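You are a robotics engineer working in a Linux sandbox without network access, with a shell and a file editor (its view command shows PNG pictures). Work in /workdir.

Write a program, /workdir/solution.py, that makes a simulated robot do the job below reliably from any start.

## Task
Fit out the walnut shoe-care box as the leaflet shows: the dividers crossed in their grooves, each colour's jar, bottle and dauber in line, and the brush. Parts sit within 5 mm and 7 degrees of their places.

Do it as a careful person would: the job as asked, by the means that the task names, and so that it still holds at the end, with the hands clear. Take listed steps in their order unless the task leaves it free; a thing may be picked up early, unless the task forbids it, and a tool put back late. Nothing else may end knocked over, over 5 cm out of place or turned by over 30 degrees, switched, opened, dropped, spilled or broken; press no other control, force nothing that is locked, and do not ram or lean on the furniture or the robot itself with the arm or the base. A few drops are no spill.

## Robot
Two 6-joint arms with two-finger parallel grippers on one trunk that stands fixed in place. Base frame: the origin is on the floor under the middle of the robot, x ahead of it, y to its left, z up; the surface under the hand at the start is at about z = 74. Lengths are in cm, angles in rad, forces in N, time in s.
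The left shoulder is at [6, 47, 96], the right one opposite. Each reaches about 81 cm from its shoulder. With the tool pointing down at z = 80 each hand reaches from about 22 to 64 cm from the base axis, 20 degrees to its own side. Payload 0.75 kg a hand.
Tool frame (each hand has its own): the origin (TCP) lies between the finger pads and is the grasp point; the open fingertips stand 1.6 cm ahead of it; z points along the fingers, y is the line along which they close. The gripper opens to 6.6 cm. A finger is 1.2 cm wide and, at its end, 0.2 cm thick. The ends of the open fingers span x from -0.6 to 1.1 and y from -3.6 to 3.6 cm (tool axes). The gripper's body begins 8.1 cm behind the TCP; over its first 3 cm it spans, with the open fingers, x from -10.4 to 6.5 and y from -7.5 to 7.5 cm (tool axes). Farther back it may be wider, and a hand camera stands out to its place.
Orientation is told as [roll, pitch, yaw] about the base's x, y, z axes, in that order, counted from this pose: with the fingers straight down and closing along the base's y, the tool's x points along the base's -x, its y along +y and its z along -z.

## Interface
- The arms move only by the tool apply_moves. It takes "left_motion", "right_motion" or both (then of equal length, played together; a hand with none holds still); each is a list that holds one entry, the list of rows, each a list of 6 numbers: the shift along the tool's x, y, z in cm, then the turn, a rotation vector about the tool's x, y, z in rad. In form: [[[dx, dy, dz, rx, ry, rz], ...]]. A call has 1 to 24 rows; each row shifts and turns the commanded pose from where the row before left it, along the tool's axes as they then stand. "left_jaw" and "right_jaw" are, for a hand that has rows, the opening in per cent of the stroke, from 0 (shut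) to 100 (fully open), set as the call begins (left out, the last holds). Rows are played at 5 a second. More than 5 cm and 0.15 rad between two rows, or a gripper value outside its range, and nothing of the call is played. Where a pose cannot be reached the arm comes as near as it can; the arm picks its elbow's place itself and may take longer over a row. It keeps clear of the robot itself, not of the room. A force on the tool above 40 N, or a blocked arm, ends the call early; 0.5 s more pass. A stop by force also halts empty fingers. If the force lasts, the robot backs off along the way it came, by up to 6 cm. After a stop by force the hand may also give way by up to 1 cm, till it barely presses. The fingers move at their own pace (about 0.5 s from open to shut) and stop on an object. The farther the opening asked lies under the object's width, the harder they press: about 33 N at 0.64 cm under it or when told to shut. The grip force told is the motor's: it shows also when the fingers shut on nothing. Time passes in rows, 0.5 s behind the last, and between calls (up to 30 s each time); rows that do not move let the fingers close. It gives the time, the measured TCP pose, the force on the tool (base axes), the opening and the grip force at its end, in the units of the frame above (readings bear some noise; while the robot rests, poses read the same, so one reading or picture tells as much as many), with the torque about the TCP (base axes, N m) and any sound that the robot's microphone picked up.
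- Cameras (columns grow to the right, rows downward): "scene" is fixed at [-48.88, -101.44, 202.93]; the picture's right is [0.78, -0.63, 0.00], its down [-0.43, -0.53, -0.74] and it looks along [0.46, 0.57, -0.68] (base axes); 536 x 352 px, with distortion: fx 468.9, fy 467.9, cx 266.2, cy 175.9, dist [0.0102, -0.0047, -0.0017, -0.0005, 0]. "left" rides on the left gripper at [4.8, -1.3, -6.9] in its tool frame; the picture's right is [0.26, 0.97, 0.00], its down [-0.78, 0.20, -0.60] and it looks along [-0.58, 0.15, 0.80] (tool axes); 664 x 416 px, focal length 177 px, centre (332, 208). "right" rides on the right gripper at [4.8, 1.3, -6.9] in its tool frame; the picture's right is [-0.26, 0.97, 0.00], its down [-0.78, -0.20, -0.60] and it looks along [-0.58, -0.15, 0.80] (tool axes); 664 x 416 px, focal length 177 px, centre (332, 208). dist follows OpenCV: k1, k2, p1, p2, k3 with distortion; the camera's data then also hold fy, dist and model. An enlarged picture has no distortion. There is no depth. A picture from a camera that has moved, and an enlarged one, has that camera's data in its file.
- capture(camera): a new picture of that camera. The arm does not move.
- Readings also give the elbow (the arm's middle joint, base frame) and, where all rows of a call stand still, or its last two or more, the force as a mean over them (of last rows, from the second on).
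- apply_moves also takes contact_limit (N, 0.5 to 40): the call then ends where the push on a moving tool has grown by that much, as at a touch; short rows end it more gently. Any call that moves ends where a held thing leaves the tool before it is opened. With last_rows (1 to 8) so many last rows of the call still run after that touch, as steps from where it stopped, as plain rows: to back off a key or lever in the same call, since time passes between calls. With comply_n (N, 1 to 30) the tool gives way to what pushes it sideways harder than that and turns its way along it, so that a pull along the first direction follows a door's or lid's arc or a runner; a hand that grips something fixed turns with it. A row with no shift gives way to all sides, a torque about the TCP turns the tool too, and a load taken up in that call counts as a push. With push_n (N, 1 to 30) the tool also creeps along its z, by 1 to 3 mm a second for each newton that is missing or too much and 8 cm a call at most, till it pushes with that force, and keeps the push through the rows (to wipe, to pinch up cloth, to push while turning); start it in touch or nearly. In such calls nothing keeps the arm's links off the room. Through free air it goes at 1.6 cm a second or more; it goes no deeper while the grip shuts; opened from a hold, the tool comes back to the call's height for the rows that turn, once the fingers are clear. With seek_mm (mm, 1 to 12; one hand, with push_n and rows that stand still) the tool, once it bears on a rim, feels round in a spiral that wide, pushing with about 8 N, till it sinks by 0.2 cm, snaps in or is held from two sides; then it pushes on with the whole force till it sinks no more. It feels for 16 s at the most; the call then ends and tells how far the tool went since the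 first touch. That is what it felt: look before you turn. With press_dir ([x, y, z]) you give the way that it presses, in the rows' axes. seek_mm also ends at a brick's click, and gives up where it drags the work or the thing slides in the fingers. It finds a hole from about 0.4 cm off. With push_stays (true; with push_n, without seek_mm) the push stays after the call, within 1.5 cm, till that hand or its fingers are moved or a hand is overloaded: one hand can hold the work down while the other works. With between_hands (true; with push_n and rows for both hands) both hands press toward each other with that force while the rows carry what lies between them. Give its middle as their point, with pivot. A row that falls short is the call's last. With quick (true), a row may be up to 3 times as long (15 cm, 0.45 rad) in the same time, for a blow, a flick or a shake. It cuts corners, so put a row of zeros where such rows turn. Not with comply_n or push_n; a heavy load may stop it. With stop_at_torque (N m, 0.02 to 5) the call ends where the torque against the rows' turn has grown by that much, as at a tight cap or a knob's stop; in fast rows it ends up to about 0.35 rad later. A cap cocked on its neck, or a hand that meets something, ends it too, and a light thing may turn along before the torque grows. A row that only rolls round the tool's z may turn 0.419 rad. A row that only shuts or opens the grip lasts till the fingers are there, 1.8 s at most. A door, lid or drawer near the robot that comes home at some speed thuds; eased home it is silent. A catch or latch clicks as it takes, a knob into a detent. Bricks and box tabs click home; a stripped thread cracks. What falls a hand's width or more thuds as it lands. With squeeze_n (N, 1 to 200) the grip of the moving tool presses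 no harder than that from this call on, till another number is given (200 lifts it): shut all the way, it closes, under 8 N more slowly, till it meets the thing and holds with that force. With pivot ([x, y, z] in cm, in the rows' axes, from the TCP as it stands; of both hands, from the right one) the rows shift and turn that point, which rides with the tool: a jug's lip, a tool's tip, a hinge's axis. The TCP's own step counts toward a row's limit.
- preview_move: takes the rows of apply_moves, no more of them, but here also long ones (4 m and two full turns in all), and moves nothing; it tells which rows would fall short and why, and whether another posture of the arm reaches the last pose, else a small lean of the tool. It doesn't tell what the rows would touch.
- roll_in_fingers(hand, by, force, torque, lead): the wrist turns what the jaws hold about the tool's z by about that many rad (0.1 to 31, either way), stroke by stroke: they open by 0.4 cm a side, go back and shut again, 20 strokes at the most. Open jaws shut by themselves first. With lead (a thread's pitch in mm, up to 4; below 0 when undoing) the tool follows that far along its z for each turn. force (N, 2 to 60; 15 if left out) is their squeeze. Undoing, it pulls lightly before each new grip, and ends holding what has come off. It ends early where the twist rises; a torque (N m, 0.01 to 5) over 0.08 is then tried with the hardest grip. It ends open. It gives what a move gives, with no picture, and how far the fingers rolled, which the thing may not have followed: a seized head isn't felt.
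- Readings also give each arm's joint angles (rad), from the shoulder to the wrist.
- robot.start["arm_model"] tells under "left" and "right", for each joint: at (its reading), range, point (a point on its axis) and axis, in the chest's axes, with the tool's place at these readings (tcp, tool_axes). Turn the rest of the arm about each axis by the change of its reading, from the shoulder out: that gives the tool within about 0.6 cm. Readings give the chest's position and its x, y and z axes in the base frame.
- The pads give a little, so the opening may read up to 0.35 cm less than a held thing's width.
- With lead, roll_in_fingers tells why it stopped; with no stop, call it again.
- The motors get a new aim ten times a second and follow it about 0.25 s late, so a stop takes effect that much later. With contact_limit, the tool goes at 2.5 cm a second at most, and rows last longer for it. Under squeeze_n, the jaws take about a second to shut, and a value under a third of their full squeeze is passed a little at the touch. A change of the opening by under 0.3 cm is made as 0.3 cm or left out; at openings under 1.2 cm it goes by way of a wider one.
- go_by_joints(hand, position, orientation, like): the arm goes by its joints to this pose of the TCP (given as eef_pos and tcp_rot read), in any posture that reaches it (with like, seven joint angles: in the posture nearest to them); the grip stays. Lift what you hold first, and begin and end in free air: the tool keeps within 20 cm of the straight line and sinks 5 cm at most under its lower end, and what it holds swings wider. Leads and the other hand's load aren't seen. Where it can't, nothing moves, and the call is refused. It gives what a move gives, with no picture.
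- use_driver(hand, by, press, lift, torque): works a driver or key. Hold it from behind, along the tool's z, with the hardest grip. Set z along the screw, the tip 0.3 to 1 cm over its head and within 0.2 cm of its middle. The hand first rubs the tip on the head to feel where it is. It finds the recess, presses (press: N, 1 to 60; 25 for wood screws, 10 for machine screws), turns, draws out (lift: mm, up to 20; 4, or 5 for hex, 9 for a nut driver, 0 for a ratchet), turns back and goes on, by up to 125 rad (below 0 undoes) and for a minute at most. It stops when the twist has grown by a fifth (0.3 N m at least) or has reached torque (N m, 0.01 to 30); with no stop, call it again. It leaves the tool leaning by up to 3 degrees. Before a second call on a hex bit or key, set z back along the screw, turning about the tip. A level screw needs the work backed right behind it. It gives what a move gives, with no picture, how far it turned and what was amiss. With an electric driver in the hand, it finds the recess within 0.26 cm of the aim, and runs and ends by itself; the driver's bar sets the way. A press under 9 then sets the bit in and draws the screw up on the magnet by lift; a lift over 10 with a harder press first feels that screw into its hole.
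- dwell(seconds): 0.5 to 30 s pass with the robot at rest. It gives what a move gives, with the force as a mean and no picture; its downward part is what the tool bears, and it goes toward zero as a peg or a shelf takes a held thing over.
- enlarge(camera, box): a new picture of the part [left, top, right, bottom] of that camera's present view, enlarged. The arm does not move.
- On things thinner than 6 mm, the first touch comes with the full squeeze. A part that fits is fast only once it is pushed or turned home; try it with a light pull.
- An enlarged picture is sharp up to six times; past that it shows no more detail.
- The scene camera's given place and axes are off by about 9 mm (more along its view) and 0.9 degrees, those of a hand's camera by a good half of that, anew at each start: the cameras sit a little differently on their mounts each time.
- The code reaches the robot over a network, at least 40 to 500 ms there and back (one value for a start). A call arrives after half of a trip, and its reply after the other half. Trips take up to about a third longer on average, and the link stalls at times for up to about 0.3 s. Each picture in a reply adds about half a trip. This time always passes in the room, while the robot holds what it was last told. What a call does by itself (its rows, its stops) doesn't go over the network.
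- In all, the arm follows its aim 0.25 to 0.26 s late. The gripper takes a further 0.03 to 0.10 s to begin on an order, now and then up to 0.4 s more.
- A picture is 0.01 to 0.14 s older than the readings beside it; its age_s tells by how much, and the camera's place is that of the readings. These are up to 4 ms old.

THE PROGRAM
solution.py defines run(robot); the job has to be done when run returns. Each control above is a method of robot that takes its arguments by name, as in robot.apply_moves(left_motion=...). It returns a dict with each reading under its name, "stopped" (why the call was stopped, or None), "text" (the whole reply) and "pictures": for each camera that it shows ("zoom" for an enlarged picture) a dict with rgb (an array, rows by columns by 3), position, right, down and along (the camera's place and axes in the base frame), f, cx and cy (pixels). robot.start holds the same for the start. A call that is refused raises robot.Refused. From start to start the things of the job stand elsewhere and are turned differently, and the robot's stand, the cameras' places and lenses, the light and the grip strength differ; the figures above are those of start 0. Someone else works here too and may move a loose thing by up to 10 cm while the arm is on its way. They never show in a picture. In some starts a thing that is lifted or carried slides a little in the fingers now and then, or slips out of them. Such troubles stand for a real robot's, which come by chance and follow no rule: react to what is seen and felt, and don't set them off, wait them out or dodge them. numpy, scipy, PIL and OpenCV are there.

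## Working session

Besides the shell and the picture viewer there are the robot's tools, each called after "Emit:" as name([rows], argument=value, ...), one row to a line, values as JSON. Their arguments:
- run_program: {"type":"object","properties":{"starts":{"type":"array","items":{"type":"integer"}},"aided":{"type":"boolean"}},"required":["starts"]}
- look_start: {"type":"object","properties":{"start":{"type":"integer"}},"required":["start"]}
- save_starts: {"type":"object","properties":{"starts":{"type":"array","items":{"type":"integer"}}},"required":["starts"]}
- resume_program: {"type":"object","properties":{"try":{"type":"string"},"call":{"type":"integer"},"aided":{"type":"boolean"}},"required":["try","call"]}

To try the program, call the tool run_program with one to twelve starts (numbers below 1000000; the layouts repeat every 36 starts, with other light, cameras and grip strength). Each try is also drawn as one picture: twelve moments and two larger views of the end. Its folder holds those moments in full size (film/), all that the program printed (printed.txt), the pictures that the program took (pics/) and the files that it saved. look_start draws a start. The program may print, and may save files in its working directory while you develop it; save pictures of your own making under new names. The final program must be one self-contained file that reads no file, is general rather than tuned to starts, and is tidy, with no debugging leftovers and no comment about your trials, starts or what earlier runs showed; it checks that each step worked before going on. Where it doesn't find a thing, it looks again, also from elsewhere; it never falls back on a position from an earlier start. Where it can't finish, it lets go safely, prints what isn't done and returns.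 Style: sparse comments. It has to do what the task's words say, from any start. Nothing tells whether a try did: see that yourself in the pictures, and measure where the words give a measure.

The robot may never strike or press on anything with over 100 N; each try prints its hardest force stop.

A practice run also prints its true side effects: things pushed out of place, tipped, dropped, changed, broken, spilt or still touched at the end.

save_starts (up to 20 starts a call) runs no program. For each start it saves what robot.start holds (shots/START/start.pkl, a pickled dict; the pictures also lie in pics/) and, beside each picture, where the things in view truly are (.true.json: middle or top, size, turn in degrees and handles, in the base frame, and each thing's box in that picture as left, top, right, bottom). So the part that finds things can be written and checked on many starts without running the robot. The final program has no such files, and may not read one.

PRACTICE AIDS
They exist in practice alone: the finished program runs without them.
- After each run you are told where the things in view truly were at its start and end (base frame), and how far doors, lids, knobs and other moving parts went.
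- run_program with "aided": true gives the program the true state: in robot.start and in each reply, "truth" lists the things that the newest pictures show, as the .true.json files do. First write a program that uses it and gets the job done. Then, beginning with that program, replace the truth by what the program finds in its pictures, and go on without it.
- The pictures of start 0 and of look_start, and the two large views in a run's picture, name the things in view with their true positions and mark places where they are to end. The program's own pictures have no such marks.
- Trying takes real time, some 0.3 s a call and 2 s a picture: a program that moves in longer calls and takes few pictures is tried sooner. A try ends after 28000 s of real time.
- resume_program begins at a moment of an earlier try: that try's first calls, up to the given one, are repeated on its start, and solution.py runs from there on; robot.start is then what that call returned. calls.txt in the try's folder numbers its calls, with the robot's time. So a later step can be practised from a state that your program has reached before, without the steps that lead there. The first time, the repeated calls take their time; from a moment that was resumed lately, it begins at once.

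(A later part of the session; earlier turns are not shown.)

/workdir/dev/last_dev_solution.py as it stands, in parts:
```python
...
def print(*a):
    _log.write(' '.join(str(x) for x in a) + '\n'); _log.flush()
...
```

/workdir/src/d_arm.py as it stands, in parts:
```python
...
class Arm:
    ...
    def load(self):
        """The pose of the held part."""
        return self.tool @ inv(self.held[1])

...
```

```bash
cd /workdir && cat > dev/endcheck.py <<'E'
"""Reads lines: start | box x y yaw | long x y z yaw | 3 shorts x y z yaw | then x y z of jar,bottle,dauber per colour (blue: no dauber)."""
import sys,numpy as np
names=[c+' '+k for c in ('black','brown','red','blue') for k in ('jar','bottle','dauber')][:11]
seats=[(x,y,z) for y in (11.45,5.65,-0.15,-5.95) for x,z in ((-4,77.65),(1.8,79.2),(6.2,80.2))][:11]
for line in sys.stdin:
    if not line.strip(): continue
    v=[float(x) for x in line.replace('|',' ').replace(',',' ').split()]
    s,(bx,by,yaw),v=int(v[0]),v[1:4],v[4:]
    a=np.radians(yaw+90); R=np.array([[np.cos(a),np.sin(a)],[-np.sin(a),np.cos(a)]])
    loc=lambda p:np.r_[R@(np.array(p[:2])-(bx,by)),p[2]]
    out=[(np.linalg.norm(loc(v[:3])-(-1.1,2.75,76.7)),'long')]; ang=[abs((v[3]-yaw+90)%180-90)]
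    used=set()
    for i in range(3):
        p=v[4+4*i:8+4*i]; e=[np.linalg.norm(loc(p)-(-1.1,y,76.7)) for y in (8.55,2.75,-3.05)]
        used.add(int(np.argmin(e))); out.append((min(e),'short')); ang.append(abs((p[3]-yaw)%180-90))
    for i,(n,S) in enumerate(zip(names,seats)): out.append((np.linalg.norm(loc(v[16+3*i:19+3*i])-S),n))
    print(s,len(v)==49,len(used)==3,[(round(float(e),2),n) for e,n in sorted(out)[-3:]],'divider turn',max(ang))
E
python3 dev/endcheck.py <<'E'
3100|44.2 -5.5 -90|43.1 -2.7 76.7 -90|43.1 -8.5 76.7 0|43.1 -2.7 76.7 -180|43.1 3.0 76.7 -180|40.2 5.7 77.6|45.8 6.0 79.2|50.4 6.1 80.2|40.1 0.0 77.6|46.0 0.1 79.2|50.4 0.2 80.2|40.5 -5.9 77.6|46.2 -5.9 79.2|50.3 -5.5 80.2|40.4 -11.5 77.6|46.2 -11.6 79.2
3101|48.4 -8.7 96|49.7 -11.3 76.7 -84|50.3 -17.1 76.7 6|49.8 -11.2 76.7 -174|49.2 -5.5 76.7 -174|53.6 -19.7 77.6|47.8 -20.1 79.2|43.4 -20.7 80.2|53.1 -13.7 77.6|47.4 -14.5 79.2|42.8 -15.0 80.2|52.1 -7.9 77.6|46.7 -8.6 79.2|42.1 -9.1 80.2|51.8 -2.5 77.6|46.0 -3.0 79.2
3102|52.2 1.3 -89|51.0 4.0 76.7 -89|50.9 9.8 76.7 1|51.1 -1.8 76.7 2|51.0 4.0 76.7 1|48.1 12.6 77.6|53.7 12.9 79.2|58.0 12.8 80.2|48.1 7.0 77.6|54.1 6.7 79.2|58.2 7.0 80.2|48.4 1.0 77.6|54.3 1.2 79.2|58.3 1.3 80.2|48.5 -4.9 77.6|54.2 -4.5 79.2
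3103|49.4 -2.4 -87|48.2 0.3 76.7 -87|48.5 -5.5 76.7 3|48.2 0.3 76.7 3|47.9 6.1 76.7 3|45.1 8.8 77.6|50.6 9.3 79.2|55.1 9.3 80.2|45.4 2.8 77.6|51.1 3.3 79.2|55.4 3.5 80.2|45.6 -2.9 77.6|51.2 -2.6 79.2|55.6 -2.1 80.2|45.7 -8.6 77.6|51.6 -8.4 79.2
3104|48.4 1.9 -109|48.2 4.8 76.7 -109|46.4 -0.7 76.7 162|50.1 10.3 76.7 161|48.2 4.8 76.7 162|48.2 14.0 77.6|53.6 12.1 79.2|58.0 10.7 80.2|46.4 8.4 77.6|52.0 6.6 79.2|56.2 5.3 80.2|44.6 3.0 77.6|49.9 1.2 79.2|54.2 -0.2 80.2|42.9 -2.8 77.6|48.4 -4.5 79.2
3105|40.5 -13.6 -90|39.4 -10.8 76.7 -90|39.4 -16.6 76.7 0|39.4 -10.9 76.7 0|39.4 -5.0 76.7 0|36.5 -2.1 77.6|42.4 -2.1 79.2|46.7 -2.1 80.2|36.7 -8.1 77.6|42.5 -8.0 79.2|46.7 -7.9 80.2|36.7 -14.0 77.6|42.4 -13.9 79.2|46.7 -13.7 80.2|36.7 -19.4 77.6|42.4 -19.6 79.2
3106|52.7 -11.5 -90|51.6 -8.7 76.7 -90|51.6 -8.8 76.7 0|51.7 -2.9 76.7 180|51.6 -14.6 76.7 0|48.8 0.0 77.6|54.6 -0.1 79.2|59.1 0.0 80.2|48.9 -5.6 77.6|54.8 -5.8 79.2|58.9 -5.9 80.2|48.8 -11.4 77.6|54.5 -11.5 79.2|58.9 -11.6 80.2|48.7 -17.3 77.6|54.6 -17.1 79.2
3107|47.1 5.4 -92|46.1 8.1 76.7 -92|45.8 2.4 76.7 178|46.1 8.2 76.7 178|46.3 14.0 76.7 178|43.6 17.0 77.6|49.3 16.8 79.2|53.8 16.5 80.2|43.4 11.1 77.6|49.1 10.9 79.2|53.6 10.8 80.2|43.1 5.4 77.6|48.9 5.2 79.2|53.3 4.9 80.2|43.1 -0.7 77.6|48.6 -0.8 79.2
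3108|43.0 -3.8 -86|41.7 -1.1 76.7 -86|42.1 -6.9 76.7 4|41.7 -1.1 76.7 4|41.3 4.6 76.7 -176|38.3 7.2 77.6|44.0 7.9 79.2|48.4 8.1 80.2|38.7 1.5 77.6|44.6 1.9 79.2|48.8 2.2 80.2|39.1 -4.4 77.6|44.9 -3.8 79.2|49.1 -3.5 80.2|39.6 -10.1 77.6|45.4 -9.8 79.2
3109|46.2 9.8 -91|45.2 12.6 76.7 -91|45.2 12.6 76.7 179|45.3 18.5 76.7 179|45.0 6.8 76.7 179|42.6 21.4 77.6|48.2 21.3 79.2|52.8 21.1 80.2|42.6 15.4 77.6|48.3 15.4 79.2|52.6 15.3 80.2|42.3 9.8 77.6|48.1 9.5 79.2|52.5 9.6 80.2|42.4 3.9 77.6|48.1 3.8 79.2
3110|42.2 -8.4 91|43.4 -11.1 76.7 -88|43.6 -16.9 76.7 1|43.4 -11.1 76.7 1|43.3 -5.3 76.7 2|46.7 -19.4 77.6|40.8 -20.0 79.2|36.3 -19.9 80.2|46.5 -13.8 77.6|40.6 -14.2 79.2|36.1 -14.1 80.2|46.3 -8.0 77.6|40.6 -8.4 79.2|36.0 -8.4 80.2|46.0 -2.3 77.6|40.5 -2.7 79.2
3111|53.8 6.9 -89|52.7 9.6 76.7 -89|52.7 9.7 76.7 -179|52.6 15.4 76.7 -179|52.8 3.9 76.7 -179|49.8 18.2 77.6|55.6 18.4 79.2|59.9 18.4 80.2|49.8 12.5 77.6|55.6 12.6 79.2|60.0 12.6 80.2|50.1 6.6 77.6|55.6 6.8 79.2|60.1 6.9 80.2|50.0 0.9 77.6|55.9 1.0 79.2
E
for d in runs/049_*; do echo "$d pics=$(ls $d/pics/*.png | wc -l) left-the-tool=$(grep -c 'left the tool' $d/calls.txt)"; done; head -c 900 runs/049_start3100/calls.txt; cat dev/mont.py
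```

```text
3100 True True [(0.25, 'black jar'), (0.32, 'red bottle'), (0.39, 'red jar')] divider turn 0.0
3101 True True [(0.2, 'brown bottle'), (0.25, 'brown jar'), (0.35, 'red jar')] divider turn 0.0
3102 True True [(0.27, 'blue jar'), (0.3, 'red bottle'), (0.34, 'brown bottle')] divider turn 1.0
3103 True True [(0.24, 'red jar'), (0.3, 'black jar'), (0.38, 'brown jar')] divider turn 0.0
3104 True True [(0.23, 'black bottle'), (0.3, 'blue bottle'), (0.44, 'blue jar')] divider turn 1.0
3105 True True [(0.25, 'brown jar'), (0.25, 'blue jar'), (0.32, 'red jar')] divider turn 0.0
3106 True True [(0.3, 'brown bottle'), (0.32, 'brown jar'), (0.36, 'blue bottle')] divider turn 0.0
3107 True True [(0.16, 'black dauber'), (0.21, 'blue bottle'), (0.36, 'blue jar')] divider turn 0.0
3108 True True [(0.2, 'blue jar'), (0.21, 'brown bottle'), (0.27, 'blue bottle')] divider turn 0.0
3109 True True [(0.22, 'black jar'), (0.31, 'blue jar'), (0.33, 'brown jar')] divider turn 0.0
3110 True True [(0.27, 'brown jar'), (0.3, 'blue bottle'), (0.49, 'black jar')] divider turn 1.0
3111 True True [(0.2, 'black bottle'), (0.22, 'black jar'), (0.31, 'red jar')] divider turn 0.0
runs/049_start3100 pics=110 left-the-tool=0
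runs/049_start3101 pics=113 left-the-tool=0
runs/049_start3102 pics=136 left-the-tool=0
runs/049_start3103 pics=109 left-the-tool=0
runs/049_start3104 pics=129 left-the-tool=0
runs/049_start3105 pics=107 left-the-tool=0
runs/049_start3106 pics=119 left-the-tool=0
runs/049_start3107 pics=132 left-the-tool=0
runs/049_start3108 pics=121 left-the-tool=0
runs/049_start3109 pics=138 left-the-tool=0
runs/049_start3110 pics=113 left-the-tool=0
runs/049_start3111 pics=129 left-the-tool=0
1 3.1 s apply_moves
2 5.4 s apply_moves
3 5.8 s capture
4 8.8 s apply_moves
5 9.2 s capture
6 12.5 s apply_moves
7 12.9 s capture
8 15.9 s apply_moves
9 16.3 s capture
10 20.4 s apply_moves
11 20.8 s capture
12 23.4 s apply_moves
13 23.8 s capture
14 27.5 s apply_moves
15 31.3 s apply_moves
16 31.7 s capture
17 34.8 s apply_moves
18 35.2 s capture
19 38.4 s apply_moves
20 38.8 s capture
21 41.9 s apply_moves
22 42.2 s capture
23 46.3 s apply_moves
24 46.7 s capture
25 49.4 s apply_moves
26 49.7 s capture
27 55.5 s apply_moves
28 55.9 s capture
29 60.4 s apply_moves
30 60.8 s capture
31 67.0 s apply_moves
32 69.3 s apply_moves
33 69.6 s capture
34 75.6 s apply_moves
35 76.7 s apply_moves
36 77.1 s capture
37 81.4 s apply_moves
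38 85.5 s apply_moves
39 85.9 s capture
40 90.3 s apply_moves
41 90.6 s capture
42 96.6 s apply_moves
43 98.3 s apply_moves
44 98.6 s capture
45 104.7 s apply_movesimport sys,cv2,numpy as np,glob
d=glob.glob('/workdir/runs/'+sys.argv[1]+'*')[0]
o=dict(a.split('=') for a in sys.argv[2:] if '=' in a); sc=float(o.get('s',1)); cols=int(o.get('c',3)); ims=[]
for k in [a for a in sys.argv[2:] if '=' not in a]:
    f=glob.glob(d+'/pics/%03d_*.png'%int(k))[0]; im=cv2.imread(f)[:int(o.get('h',330)),int(o.get('x0',40)):int(o.get('x1',624))]
    im=np.clip(255*(im/255.)**.8,0,255).astype(np.uint8)
    im=cv2.resize(im,None,fx=sc,fy=sc,interpolation=cv2.INTER_CUBIC); cv2.putText(im,f.split('/')[-1][:-4],(5,20),0,.7,(0,255,255),2); ims.append(im)
ims+=[ims[0]*0]*(-len(ims)%cols)
cv2.imwrite('/workdir/view/a.png',np.vstack([np.hstack(ims[i:i+cols]) for i in range(0,len(ims),cols)]))
```

```bash
cd /workdir && ls runs/049_start3100/pics | tail -6; cat runs/049_start3100/pics/$(ls runs/049_start3100/pics | grep json | tail -1) | head -c 900; cat > dev/lastpics.py <<'E'
import sys,cv2,numpy as np,glob
ims=[]
for d in sorted(glob.glob('/workdir/runs/'+sys.argv[1])):
    f=sorted(glob.glob(d+'/pics/*.png'))[-int(sys.argv[2])]
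    im=cv2.imread(f)[0:290,110:554]
    im=np.clip(255*(im/255.)**.75,0,255).astype(np.uint8)
    cv2.putText(im,d[-4:]+' '+f.split('/')[-1][:-4],(5,20),0,.6,(0,255,255),2); ims.append(im)
ims+=[ims[0]*0]*(-len(ims)%4)
cv2.imwrite('/workdir/view/a.png',np.vstack([np.hstack(ims[i:i+4]) for i in range(0,len(ims),4)]))
E
python3 dev/lastpics.py '049_*' 1
```

```text
535_right.json
535_right.png
537_right.json
537_right.png
539_right.json
539_right.png
{"position": [44.74, -15.59, 97.52], "right": [-0.8615, -0.43, -0.2701], "down": [-0.4472, 0.3904, 0.8047], "along": [-0.2405, 0.814, -0.5286], "f": 177.1, "cx": 332.0, "cy": 208.0, "age_s": 0.105}
```

View /workdir/view/a.png

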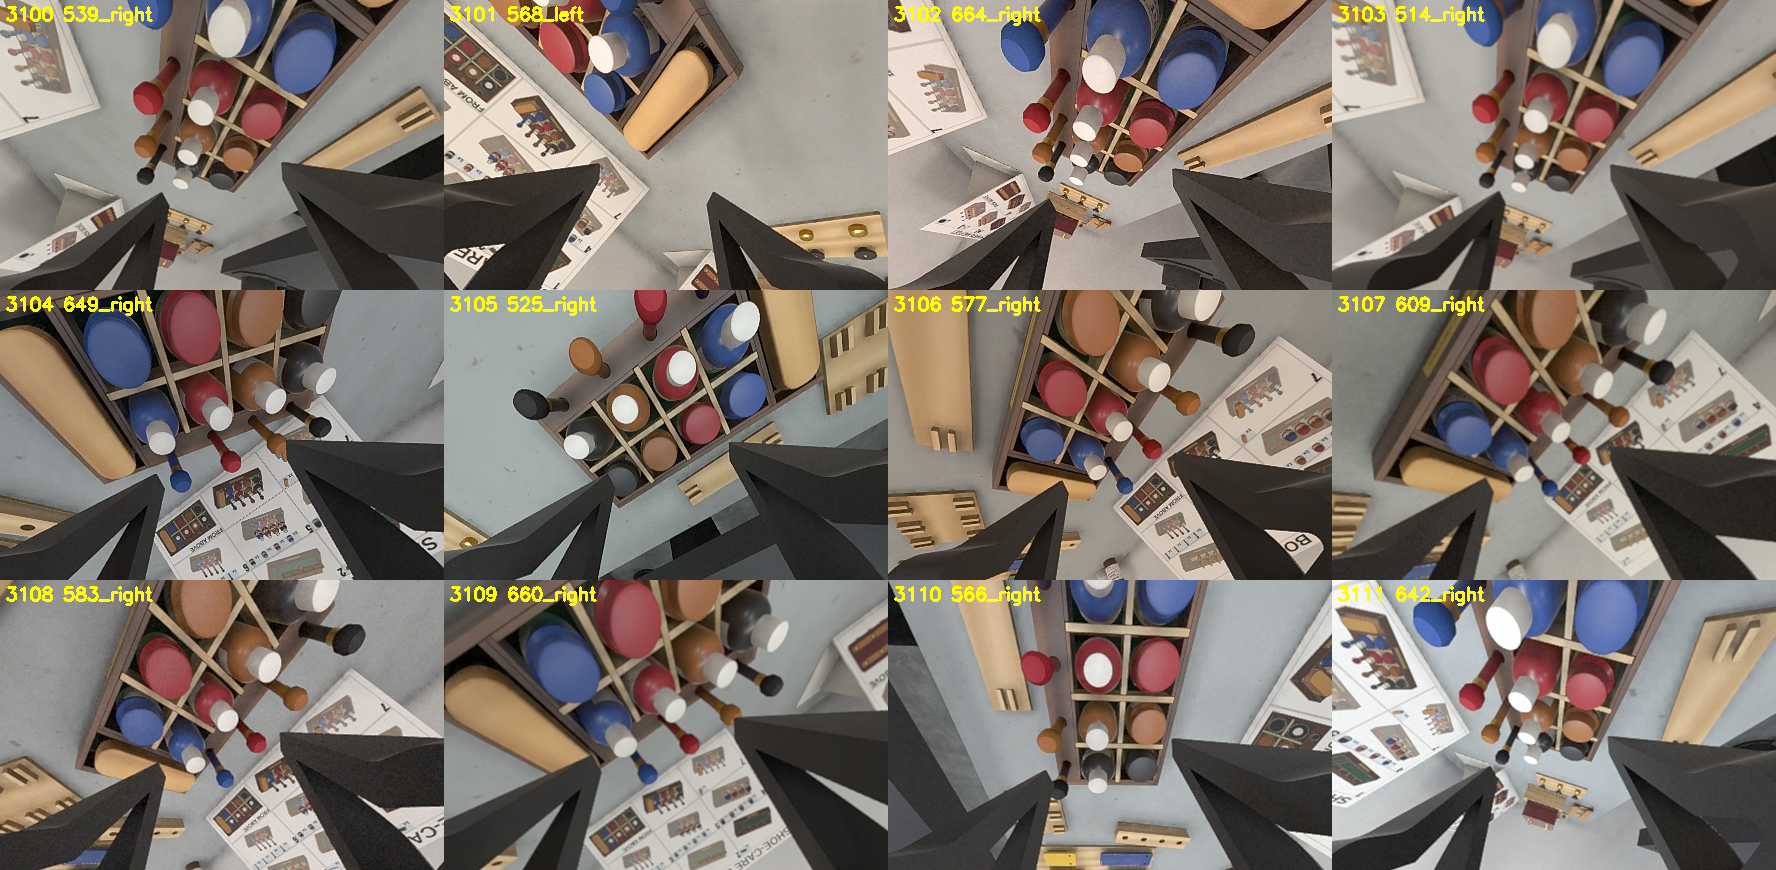

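```bash
cd /workdir && python3 dev/lastpics.py '049_*' 2
```

```text
(no output)
```

View /workdir/view/a.png

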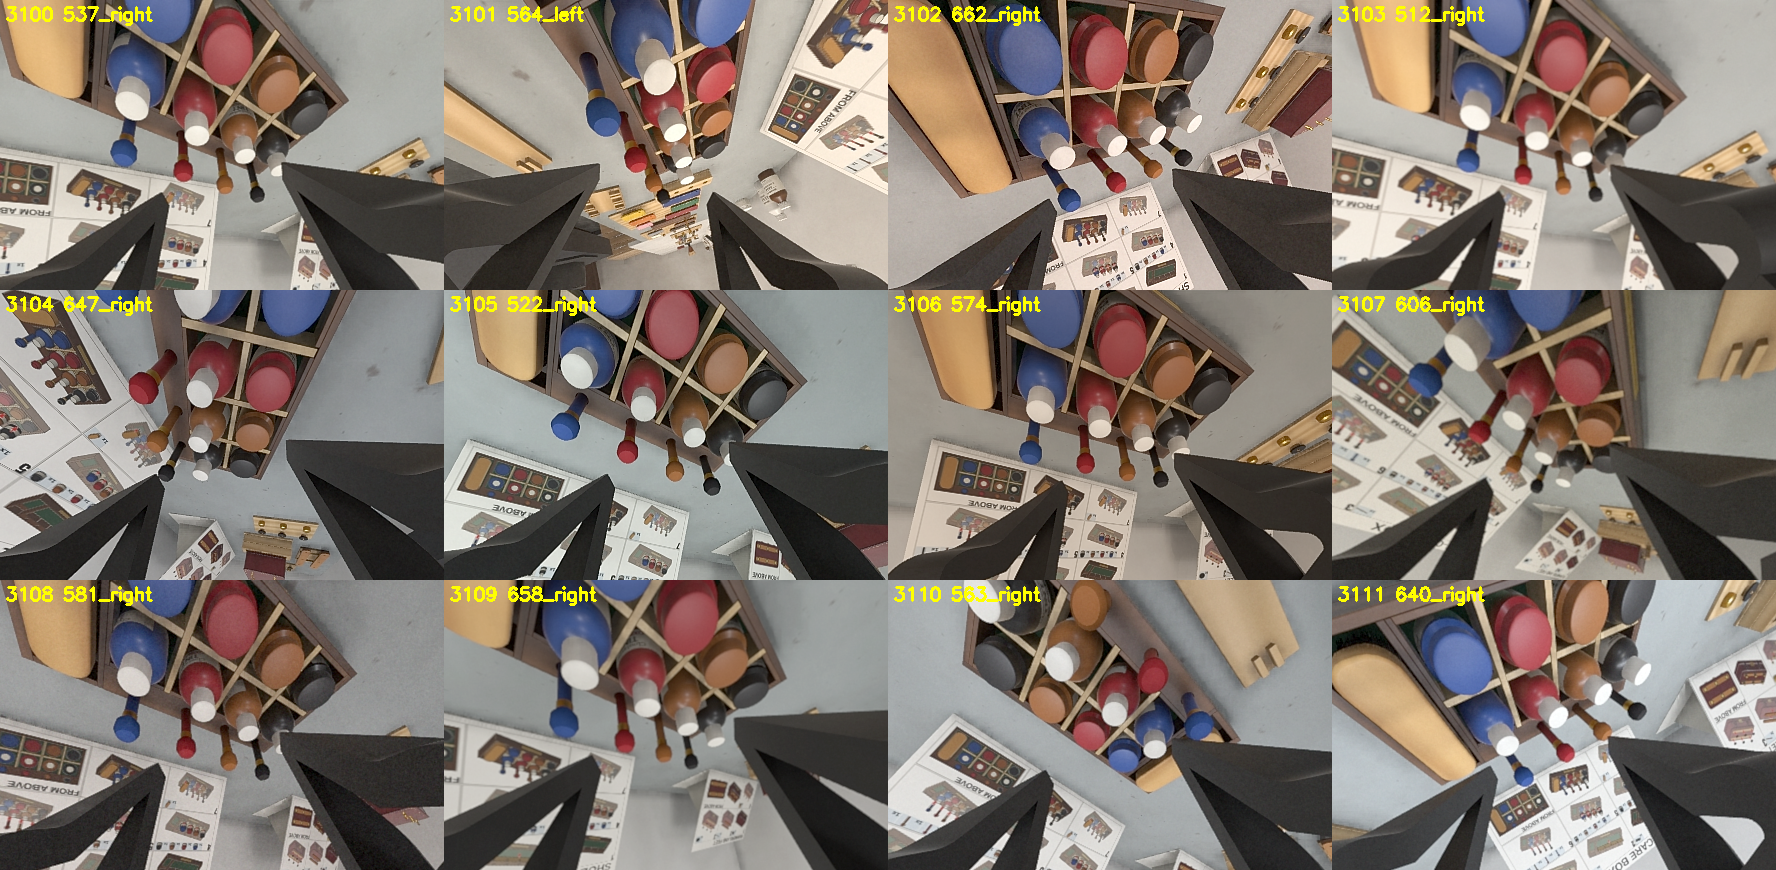

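```bash
cd /workdir && cat > dev/margins.py <<'E'
"""True end errors of jars and bottles in aided runs, with the box's frame fitted to box, dividers and daubers."""
import sys,glob,pickle,numpy as np,os
from scipy.optimize import least_squares
COL=dict(zip(('black','brown','red','blue'),(11.45,5.65,-0.15,-5.95)))
rows=[]
for d in sorted(sum([glob.glob('/workdir/runs/'+a) for a in sys.argv[1:]],[])):
    if not os.path.exists(d+'/rec.pkl'): continue
    if 'fitted out' not in open(d+'/log.txt').read(): continue
    R=pickle.load(open(d+'/rec.pkl','rb')); last={}
    for n,k,r in R['calls'][-25:]:
        for t in r.get('truth',[]): last[t['name']]=t
    if 'walnut shoe-care box' not in last: continue
    b=last['walnut shoe-care box']; a0=np.radians(b['yaw']+90)
    pairs=[(b['centre'][:2],(0,0),1/0.03)]
    if 'long divider' in last: pairs.append((last['long divider']['centre'][:2],(-1.1,2.75),1/0.06))
    for c,y in COL.items():
        t=last.get(c+' dauber')
        if t and t['tilt']<1 and t['centre'][2]>80.1: pairs.append((t['centre'][:2],(6.2,y),1/0.07))
    def loc(p,x):
        v=np.array(p[:2])-x[:2]; c,s=np.cos(x[2]),np.sin(x[2]); return np.array([v[0]*c+v[1]*s,-v[0]*s+v[1]*c])
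    x=least_squares(lambda x:np.r_[np.concatenate([(loc(p,x)-q)*w for p,q,w in pairs]),(x[2]-a0)/0.005],[*b['centre'][:2],a0]).x
    for c,y in COL.items():
        for k,xx in ((' polish jar',-4),(' tint bottle',1.8)):
            if c+k in last:
                e=loc(last[c+k]['centre'],x)-(xx,y); rows.append((np.linalg.norm(e),d[-13:],c+k,e.round(2),b['yaw']))
for k in ('jar','bottle'):
    r=[x for x in rows if x[2].endswith(k)]; e=np.array([x[0] for x in r]); v=np.array([x[3] for x in r]); sg=np.array([1 if x[4]<0 else -1 for x in r])[:,None]
    print(k,len(e),np.percentile(e,[50,75,90,97,99,100]).round(2),'mean',v.mean(0).round(2),'mean in base',(v*sg).mean(0).round(2),'sd',v.std(0).round(2))
for r in sorted(rows,key=lambda r:-r[0])[:12]: print(round(r[0],2),*r[1:])
E
python3 dev/margins.py '03[5-9]_*' '04[0-4]_*' '048_*'; python3 - <<'E'
import pickle
R=pickle.load(open('/workdir/runs/048_start2342/rec.pkl','rb'))
for t in R['start']['truth']: print(t['name'],t.get('size'))
E
```

```text
jar 248 [0.19 0.27 0.33 0.39 0.4  0.43] mean [ 0.11 -0.06] mean in base [ 0.12 -0.06] sd [0.13 0.13]
bottle 248 [0.16 0.2  0.27 0.34 0.41 0.44] mean [ 0.06 -0.02] mean in base [ 0.07 -0.04] sd [0.12 0.13]
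0.44 044_start2222 red tint bottle [ 0.22 -0.38] -92.0
0.43 048_start2345 red polish jar [ 0.32 -0.29] 96.0
0.42 040_start2105 red tint bottle [0.07 0.42] -89.0
0.41 042_start2207 blue polish jar [ 0.29 -0.29] -92.0
0.41 048_start2344 blue tint bottle [ 0.3  -0.28] -90.0
0.41 048_start2346 blue tint bottle [0.27 0.3 ] -89.0
0.41 044_start2223 blue polish jar [0.29 0.29] -91.0
0.4 042_start2208 blue tint bottle [ 0.28 -0.29] -86.0
0.4 044_start2224 black polish jar [0.29 0.28] -91.0
0.39 040_start2105 red polish jar [0.27 0.29] -89.0
0.39 041_start2015 brown polish jar [ 0.27 -0.29] -90.0
0.39 042_start2203 brown polish jar [ 0.29 -0.27] -87.0
walnut shoe-care box [30.1, 15.2, 4.4]
long divider [23.3, 0.6, 3.4]
short divider [11.7, 0.6, 3.4]
short divider [11.7, 0.6, 3.4]
short divider [11.7, 0.6, 3.4]
black polish jar [4.7, 4.7, 5.3]
black tint bottle [4.6, 4.6, 8.4]
black dauber [2.2, 2.2, 10.4]
brown polish jar [4.7, 4.7, 5.3]
brown tint bottle [4.6, 4.6, 8.4]
brown dauber [2.2, 2.2, 10.4]
red polish jar [4.7, 4.7, 5.3]
red tint bottle [4.6, 4.6, 8.4]
red dauber [2.2, 2.2, 10.4]
blue polish jar [4.7, 4.7, 5.3]
blue tint bottle [4.6, 4.6, 8.4]
```

```bash
cd /workdir && cat src/d_arm.py
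```

```text
# ---------------------------------------------------------------- arms

JOINTS = [0, 1, 3, 4, 5, 6]
LINK_TO_TOOL = np.array([[0.0, 0, 1], [0, 1, 0], [-1, 0, 0]])
STRAIGHTEST = 0.25
OPEN = 6.6
DECK = np.array([14.0, 82.0])  # x and z of the front edge of the robot's own body
WRIST = np.array([(5, 0, -8, 2), (-8, 0, -10.8, 2.8), (0, 5.9, -6, 2.3), (0, -5.9, -6, 2.3), (0, 5.2, -9.6, 2.6), (0, -5.2, -9.6, 2.6),
                  (0, 0, -14, 4), (0, 0, -20, 4)])


def spin(axis, angle):
    R = np.zeros(np.shape(angle) + (3, 3))
    i, j = (axis + 1) % 3, (axis + 2) % 3
    R[..., axis, axis] = 1
    R[..., i, i] = R[..., j, j] = np.cos(angle)
    R[..., j, i] = np.sin(angle)
    R[..., i, j] = -np.sin(angle)
    return R


class Linkage:
    """Closed-form kinematics in the angles waist, shoulder, elbow bend, forearm roll, wrist pitch, roll."""

    def __init__(self, model, chest):
        points = carry(chest, np.array(model["point"])[JOINTS])
        tool = chest @ pose(model["tcp"], Rotation.from_matrix(np.array(model["tool_axes"]).T).as_matrix())
        self.shoulder = points[1]
        self.upper, self.fore = np.linalg.norm(points[2] - points[1]), np.linalg.norm(points[4] - points[2])
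        self.hand = np.linalg.norm(tool[:3, 3] - points[4])
        c, _ = self.solve(tool)
        fore = spin(2, c[0]) @ spin(1, c[1] + c[2])
        axes = [UP, fore[:, 1], fore[:, 1], fore[:, 0], (fore @ spin(0, c[3]))[:, 1], tool[:3, 2]]
        self.sign = np.sign((np.array(model["axis"])[JOINTS] @ chest[:3, :3].T * axes).sum(1))
        self.zero = c - self.sign * np.array(model["at"])[JOINTS]
        self.low, self.high = np.sort(np.array(model["range"])[JOINTS].T * self.sign + self.zero, axis=0)

    def forward(self, c):
        c = np.asarray(c, float)
        upper = spin(2, c[..., 0]) @ spin(1, c[..., 1])
        fore = upper @ spin(1, c[..., 2])
        hand = fore @ spin(0, c[..., 3]) @ spin(1, c[..., 4]) @ spin(0, c[..., 5])
        T = np.zeros(c.shape[:-1] + (4, 4))
        T[..., :3, :3], T[..., 3, 3] = hand @ LINK_TO_TOOL, 1
        T[..., :3, 3] = self.shoulder + self.upper * upper[..., 0] + self.fore * fore[..., 0] + self.hand * hand[..., 0]
        return T

    def solve(self, T):
        """The angles for a pose, and by how much the arm falls short of it."""
        w = T[..., :3, 3] - self.hand * T[..., :3, 2] - self.shoulder
        radius, reach = np.hypot(w[..., 0], w[..., 1]), np.linalg.norm(w, axis=-1)
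        a, b = self.upper, self.fore
        bend = np.arccos(np.clip((reach ** 2 - a * a - b * b) / (2 * a * b), -1, math.cos(STRAIGHTEST)))
        short = np.maximum(reach - np.sqrt(a * a + b * b + 2 * a * b * np.cos(bend)), 0)
        waist = np.arctan2(w[..., 1], w[..., 0])
        lift = -np.arctan2(w[..., 2], radius) - np.arctan2(b * np.sin(bend), a + b * np.cos(bend))
        M = np.swapaxes(spin(2, waist) @ spin(1, lift + bend), -1, -2) @ T[..., :3, :3] @ LINK_TO_TOOL.T
        return np.stack([waist, lift, bend, np.arctan2(M[..., 1, 0], -M[..., 2, 0]),
                         np.arccos(np.clip(M[..., 0, 0], -1, 1)), np.arctan2(M[..., 0, 1], M[..., 0, 2])], -1), short


def picture_pose(picture):
    axes = np.array([picture["right"], picture["down"], picture["along"]]).T
    return pose(picture["position"], Rotation.from_matrix(axes).as_matrix())


class Mishap(Exception):
    """A step didn't work as planned."""


class Stopped(Mishap):
    """A move ended early."""


class BoxMoved(Mishap):
    """A picture doesn't show the box where it should."""


class Arm:
    """One arm: its calibration, and moves that allow for the friction in its joints."""

    def __init__(self, robot, hand):
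        self.robot, self.hand = robot, hand
        start = robot.start
        self.links = Linkage(start["arm_model"][hand], pose(start["chest position"], np.array(start["chest axes"]).T))
        self.side = np.sign(self.links.shoulder[1])
        self.error = np.zeros(12)  # joint offsets, the fingers' shift, the camera's turn
        self.band = np.array([1.4, 23, 5, 1.5, 4, 2]) / 1000  # half of what each joint's friction swallows
        self.lessons = 0
        self.cast = np.ones(3)
        self.level = 150.0
        self.jaw, self.held, self.grips = OPEN, None, None
        self.note(start)
        self.command = self.links.forward(self.now + self.lead(self.now, np.zeros(6)))
        self.mount = self.given_mount = inv(self.reading) @ picture_pose(start["pictures"][hand])

    def note(self, reply):
        self.reply = reply
        R = Rotation.from_euler("xyz", reply[self.hand + "_tcp_rot"]).as_matrix() @ DOWN_TOOL
        self.reading = pose(reply[self.hand + "_eef_pos"], R)
        self.opening = reply[self.hand + "_opening"]

    def capture(self):
        """A picture, with the angles and the opening. The arm creeps on after a move, so its pose is read anew."""
        picture = self.robot.capture(camera=self.hand)["pictures"][self.hand]
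        self.reading = picture_pose(picture) @ inv(self.given_mount)
        return picture, self.now, self.opening

    def true_pose(self, c, error=None):
        error = self.error if error is None else error
        return self.links.forward(c + error[:6]) @ pose(error[6:9])

    def camera(self, c, error=None):
        error = self.error if error is None else error
        return self.true_pose(c, error) @ about((PAD, 0, TIP), error[9:]) @ self.mount

    def angles(self, T):
        c, short = self.links.solve(T @ pose(-self.error[6:9]))
        return c - self.error[:6], short

    @property
    def now(self):
        return self.links.solve(self.reading)[0]

    @property
    def tool(self):
        return self.true_pose(self.now)

    @property
    def load(self):
        """The pose of the held part."""
        return self.tool @ inv(self.held[1])

    @property
    def balls(self):
        """The gripper and what it holds, in the tool's frame."""
        balls = gripper_balls(self.side, max(self.opening, self.jaw))
        if self.held:
            part, grasp = self.held
            balls = np.vstack([balls, np.c_[carry(inv(grasp), part.kind.balls[:, :3]), part.kind.balls[:, 3]]])
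        return balls

    def strain(self, T):
        """How awkward poses are for this arm; infinite where it can't take them."""
        c, short = self.angles(T)
        margin = np.minimum(c - self.links.low, self.links.high - c).min(-1)
        bend, pitch = c[..., 2], c[..., 4]
        deck = (np.linalg.norm(np.maximum(carry(T, WRIST[:, :3])[..., ::2] - DECK, 0), axis=-1) - WRIST[:, 3]).min(-1)
        fair = (short < 1e-6) & (margin > 0.01) & (bend > STRAIGHTEST + 0.02) & (pitch > 0.17) & (np.abs(c[..., 3]) < 2.1) & (deck > 3.8)
        cost = 8 * np.maximum(0.95 - bend, 0) ** 2 + 6 * np.maximum(0.7 - pitch, 0) ** 2 + np.maximum(bend - 2, 0) ** 2
        cost += 0.3 * c[..., 3] ** 2 + 0.04 * c[..., 5] ** 2 + 2 * np.maximum(5.3 - deck, 0) ** 2
        cost += 150 * np.maximum(0.055 - margin, 0) + 50 * np.maximum(0.38 - bend, 0) + 50 * np.maximum(0.32 - pitch, 0)
        return np.where(fair, cost, np.inf)

    def lead(self, c, way):
        """How far the command has to run ahead. The shoulder's friction in lifting grows with the arm's reach."""
        reach = self.links.upper * math.cos(c[1]) + self.links.fore * math.cos(c[1] + c[2])
        lead = way * self.band
        lead[1] = (way[1] - 1) * self.band[1] * max(0.3, (reach - 12) / 42)
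        return lead

    def learn(self, miss, way):
        """The commanded pose can't be read: what a free move missed by corrects its estimate, and that of the friction."""
        miss = np.clip(miss, -0.02, 0.02) * (way != 0)
        gain = np.maximum((0.3, 0.5, 0.35, 0.2, 0.2, 0.2), 0.6 / (1 + 0.3 * self.lessons))
        rate = np.full(6, 0.05)
        gain[1], rate[1] = (gain[1], 0) if way[1] > 0 else (0.08, 0.2)
        self.command = self.links.forward(self.links.solve(self.command)[0] - gain * miss)
        self.band = np.clip(self.band + rate * way * miss, 0, (0.005, 0.04, 0.012, 0.006, 0.008, 0.006))
        self.lessons += 1

    def play(self, poses):
        """Sends commanded poses, one a row."""
        for first in range(0, len(poses), 24):
            rows, before = [], self.command
            for T in poses[first:first + 24]:
                step = inv(before) @ T
                rows.append(np.r_[step[:3, 3], turn_of(step[:3, :3])].tolist())
                before = T
            orders = {self.hand + "_motion": [rows], self.hand + "_jaw": float(np.clip(self.jaw / OPEN * 100, 0, 100))}
            try:
                self.note(self.robot.apply_moves(**orders))
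            except self.robot.Refused as refusal:
                raise Mishap(str(refusal)) from refusal
            self.command = before
            if self.reply["stopped"] or "out of reach" in self.reply["text"]:
                self.command, self.lessons = self.reading, 0
                raise Stopped(self.reply["stopped"] or "a pose is out of reach")
            if self.held and self.opening < self.grips.width - 0.45:
                raise Stopped("the part has left the fingers")

    def drive(self, commands):
        """Sends commanded angles, one set a row, with rows between where a step is too long."""
        poses, before = [], self.command
        for T in self.links.forward(commands):
            d = gap(before, T)
            parts = math.ceil(max(np.linalg.norm(d[:3]) / 4.8, np.linalg.norm(d[3:]) / 0.145, 1e-9))
            poses += [between(before, T, (k + 1) / parts) for k in range(parts)]
            before = T
        self.play(poses)

    def track(self, rows):
        """Moves through angles, one set a row, and gives the way that each joint turned last."""
        commands, anchor, way = [], rows[0], np.zeros(6)
        for c in rows[1:]:
            turned = np.abs(c - anchor) > 0.001
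            way, anchor = np.where(turned, np.sign(c - anchor), way), np.where(turned, c, anchor)
            commands.append(c + self.lead(c, way))
        self.drive(commands + commands[-1:])
        return way

    def follow(self, path, pace=4.0, free=True):
        path = np.unwrap(np.vstack([self.now, path]), axis=0)
        steps = np.diff(path, axis=0)
        lengths = np.maximum(np.linalg.norm(np.diff(self.links.forward(path)[:, :3, 3], axis=0), axis=1),
                             np.maximum(28 * np.linalg.norm(steps, axis=1), 1e-6))
        along, marks = np.r_[0, np.cumsum(lengths)], [0.0]
        while marks[-1] < along[-1]:
            marks.append(marks[-1] + min(pace, 0.3 * pace + 0.7 * marks[-1], 0.15 * pace + 0.45 * (along[-1] - marks[-1])))
        way = self.track(np.array([np.interp(marks, along, joint) for joint in path.T]).T)
        if free and self.reply[self.hand + "_ft_force"][2] < 10:
            self.learn(path[-1] - self.now, way)

    def nimble(self, c, point):
        """Angles that shift a point of the tool by 1 cm in x and in y, or turn it about the vertical, by waist and wrist alone."""
        here = self.true_pose(c) @ pose(point)
        slopes = np.array([gap(here, self.true_pose(c + 1e-4 * e) @ pose(point)) for e in np.eye(6)]).T / 1e-4
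        weights = np.array([1, 1, 0.1, 1, 1, 8])[:, None]
        light = slopes * weights * (1, 0, 0, 1, 1, 1)
        return (np.linalg.solve(light.T @ light + 0.3 * np.eye(6), light.T) * weights.T)[:, [0, 1, 5]]

    def glide(self, T, pace=2.0, free=True):
        """Moves the tool along a straight line to a true pose."""
        here = self.tool
        count = 1 + int(np.linalg.norm(T[:3, 3] - here[:3, 3]) / 1.5)
        self.follow(self.angles(np.array([between(here, T, (k + 1) / count) for k in range(count)]))[0], pace, free)

    def settle(self, T, point, across=0.1, tries=3):
        """Trims the level place of a point of the tool, and its heading, without turning the heavy joints back."""
        for _ in range(tries):
            d = gap(self.tool @ pose(point), T @ pose(point))
            if math.hypot(d[0], d[1]) < across and abs(d[5]) < 0.008:
                return
            self.follow([self.now + self.nimble(self.now, point) @ d[[0, 1, 5]]])

    def height(self, T, point):
        return (carry(self.tool, point) - carry(T, point))[2]

    def descend(self, T, point, across=0.1):
        """Comes down to a pose in two steps, so that the friction is known for the last."""
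        for _ in range(2):
            for rest in (0.45, 0.05, 0.0):
                if self.height(T, point) > rest + 0.15:
                    self.glide(shifted(T, rest * UP), 1.0)
            self.settle(T, point, across)
            if self.height(T, point) > -0.25:
                return
            self.glide(shifted(T, 1.0 * UP), 1.0)
        self.glide(T, 1.0)

    def grip(self, width):
        self.jaw = width
        self.play([self.command] * 2)
```

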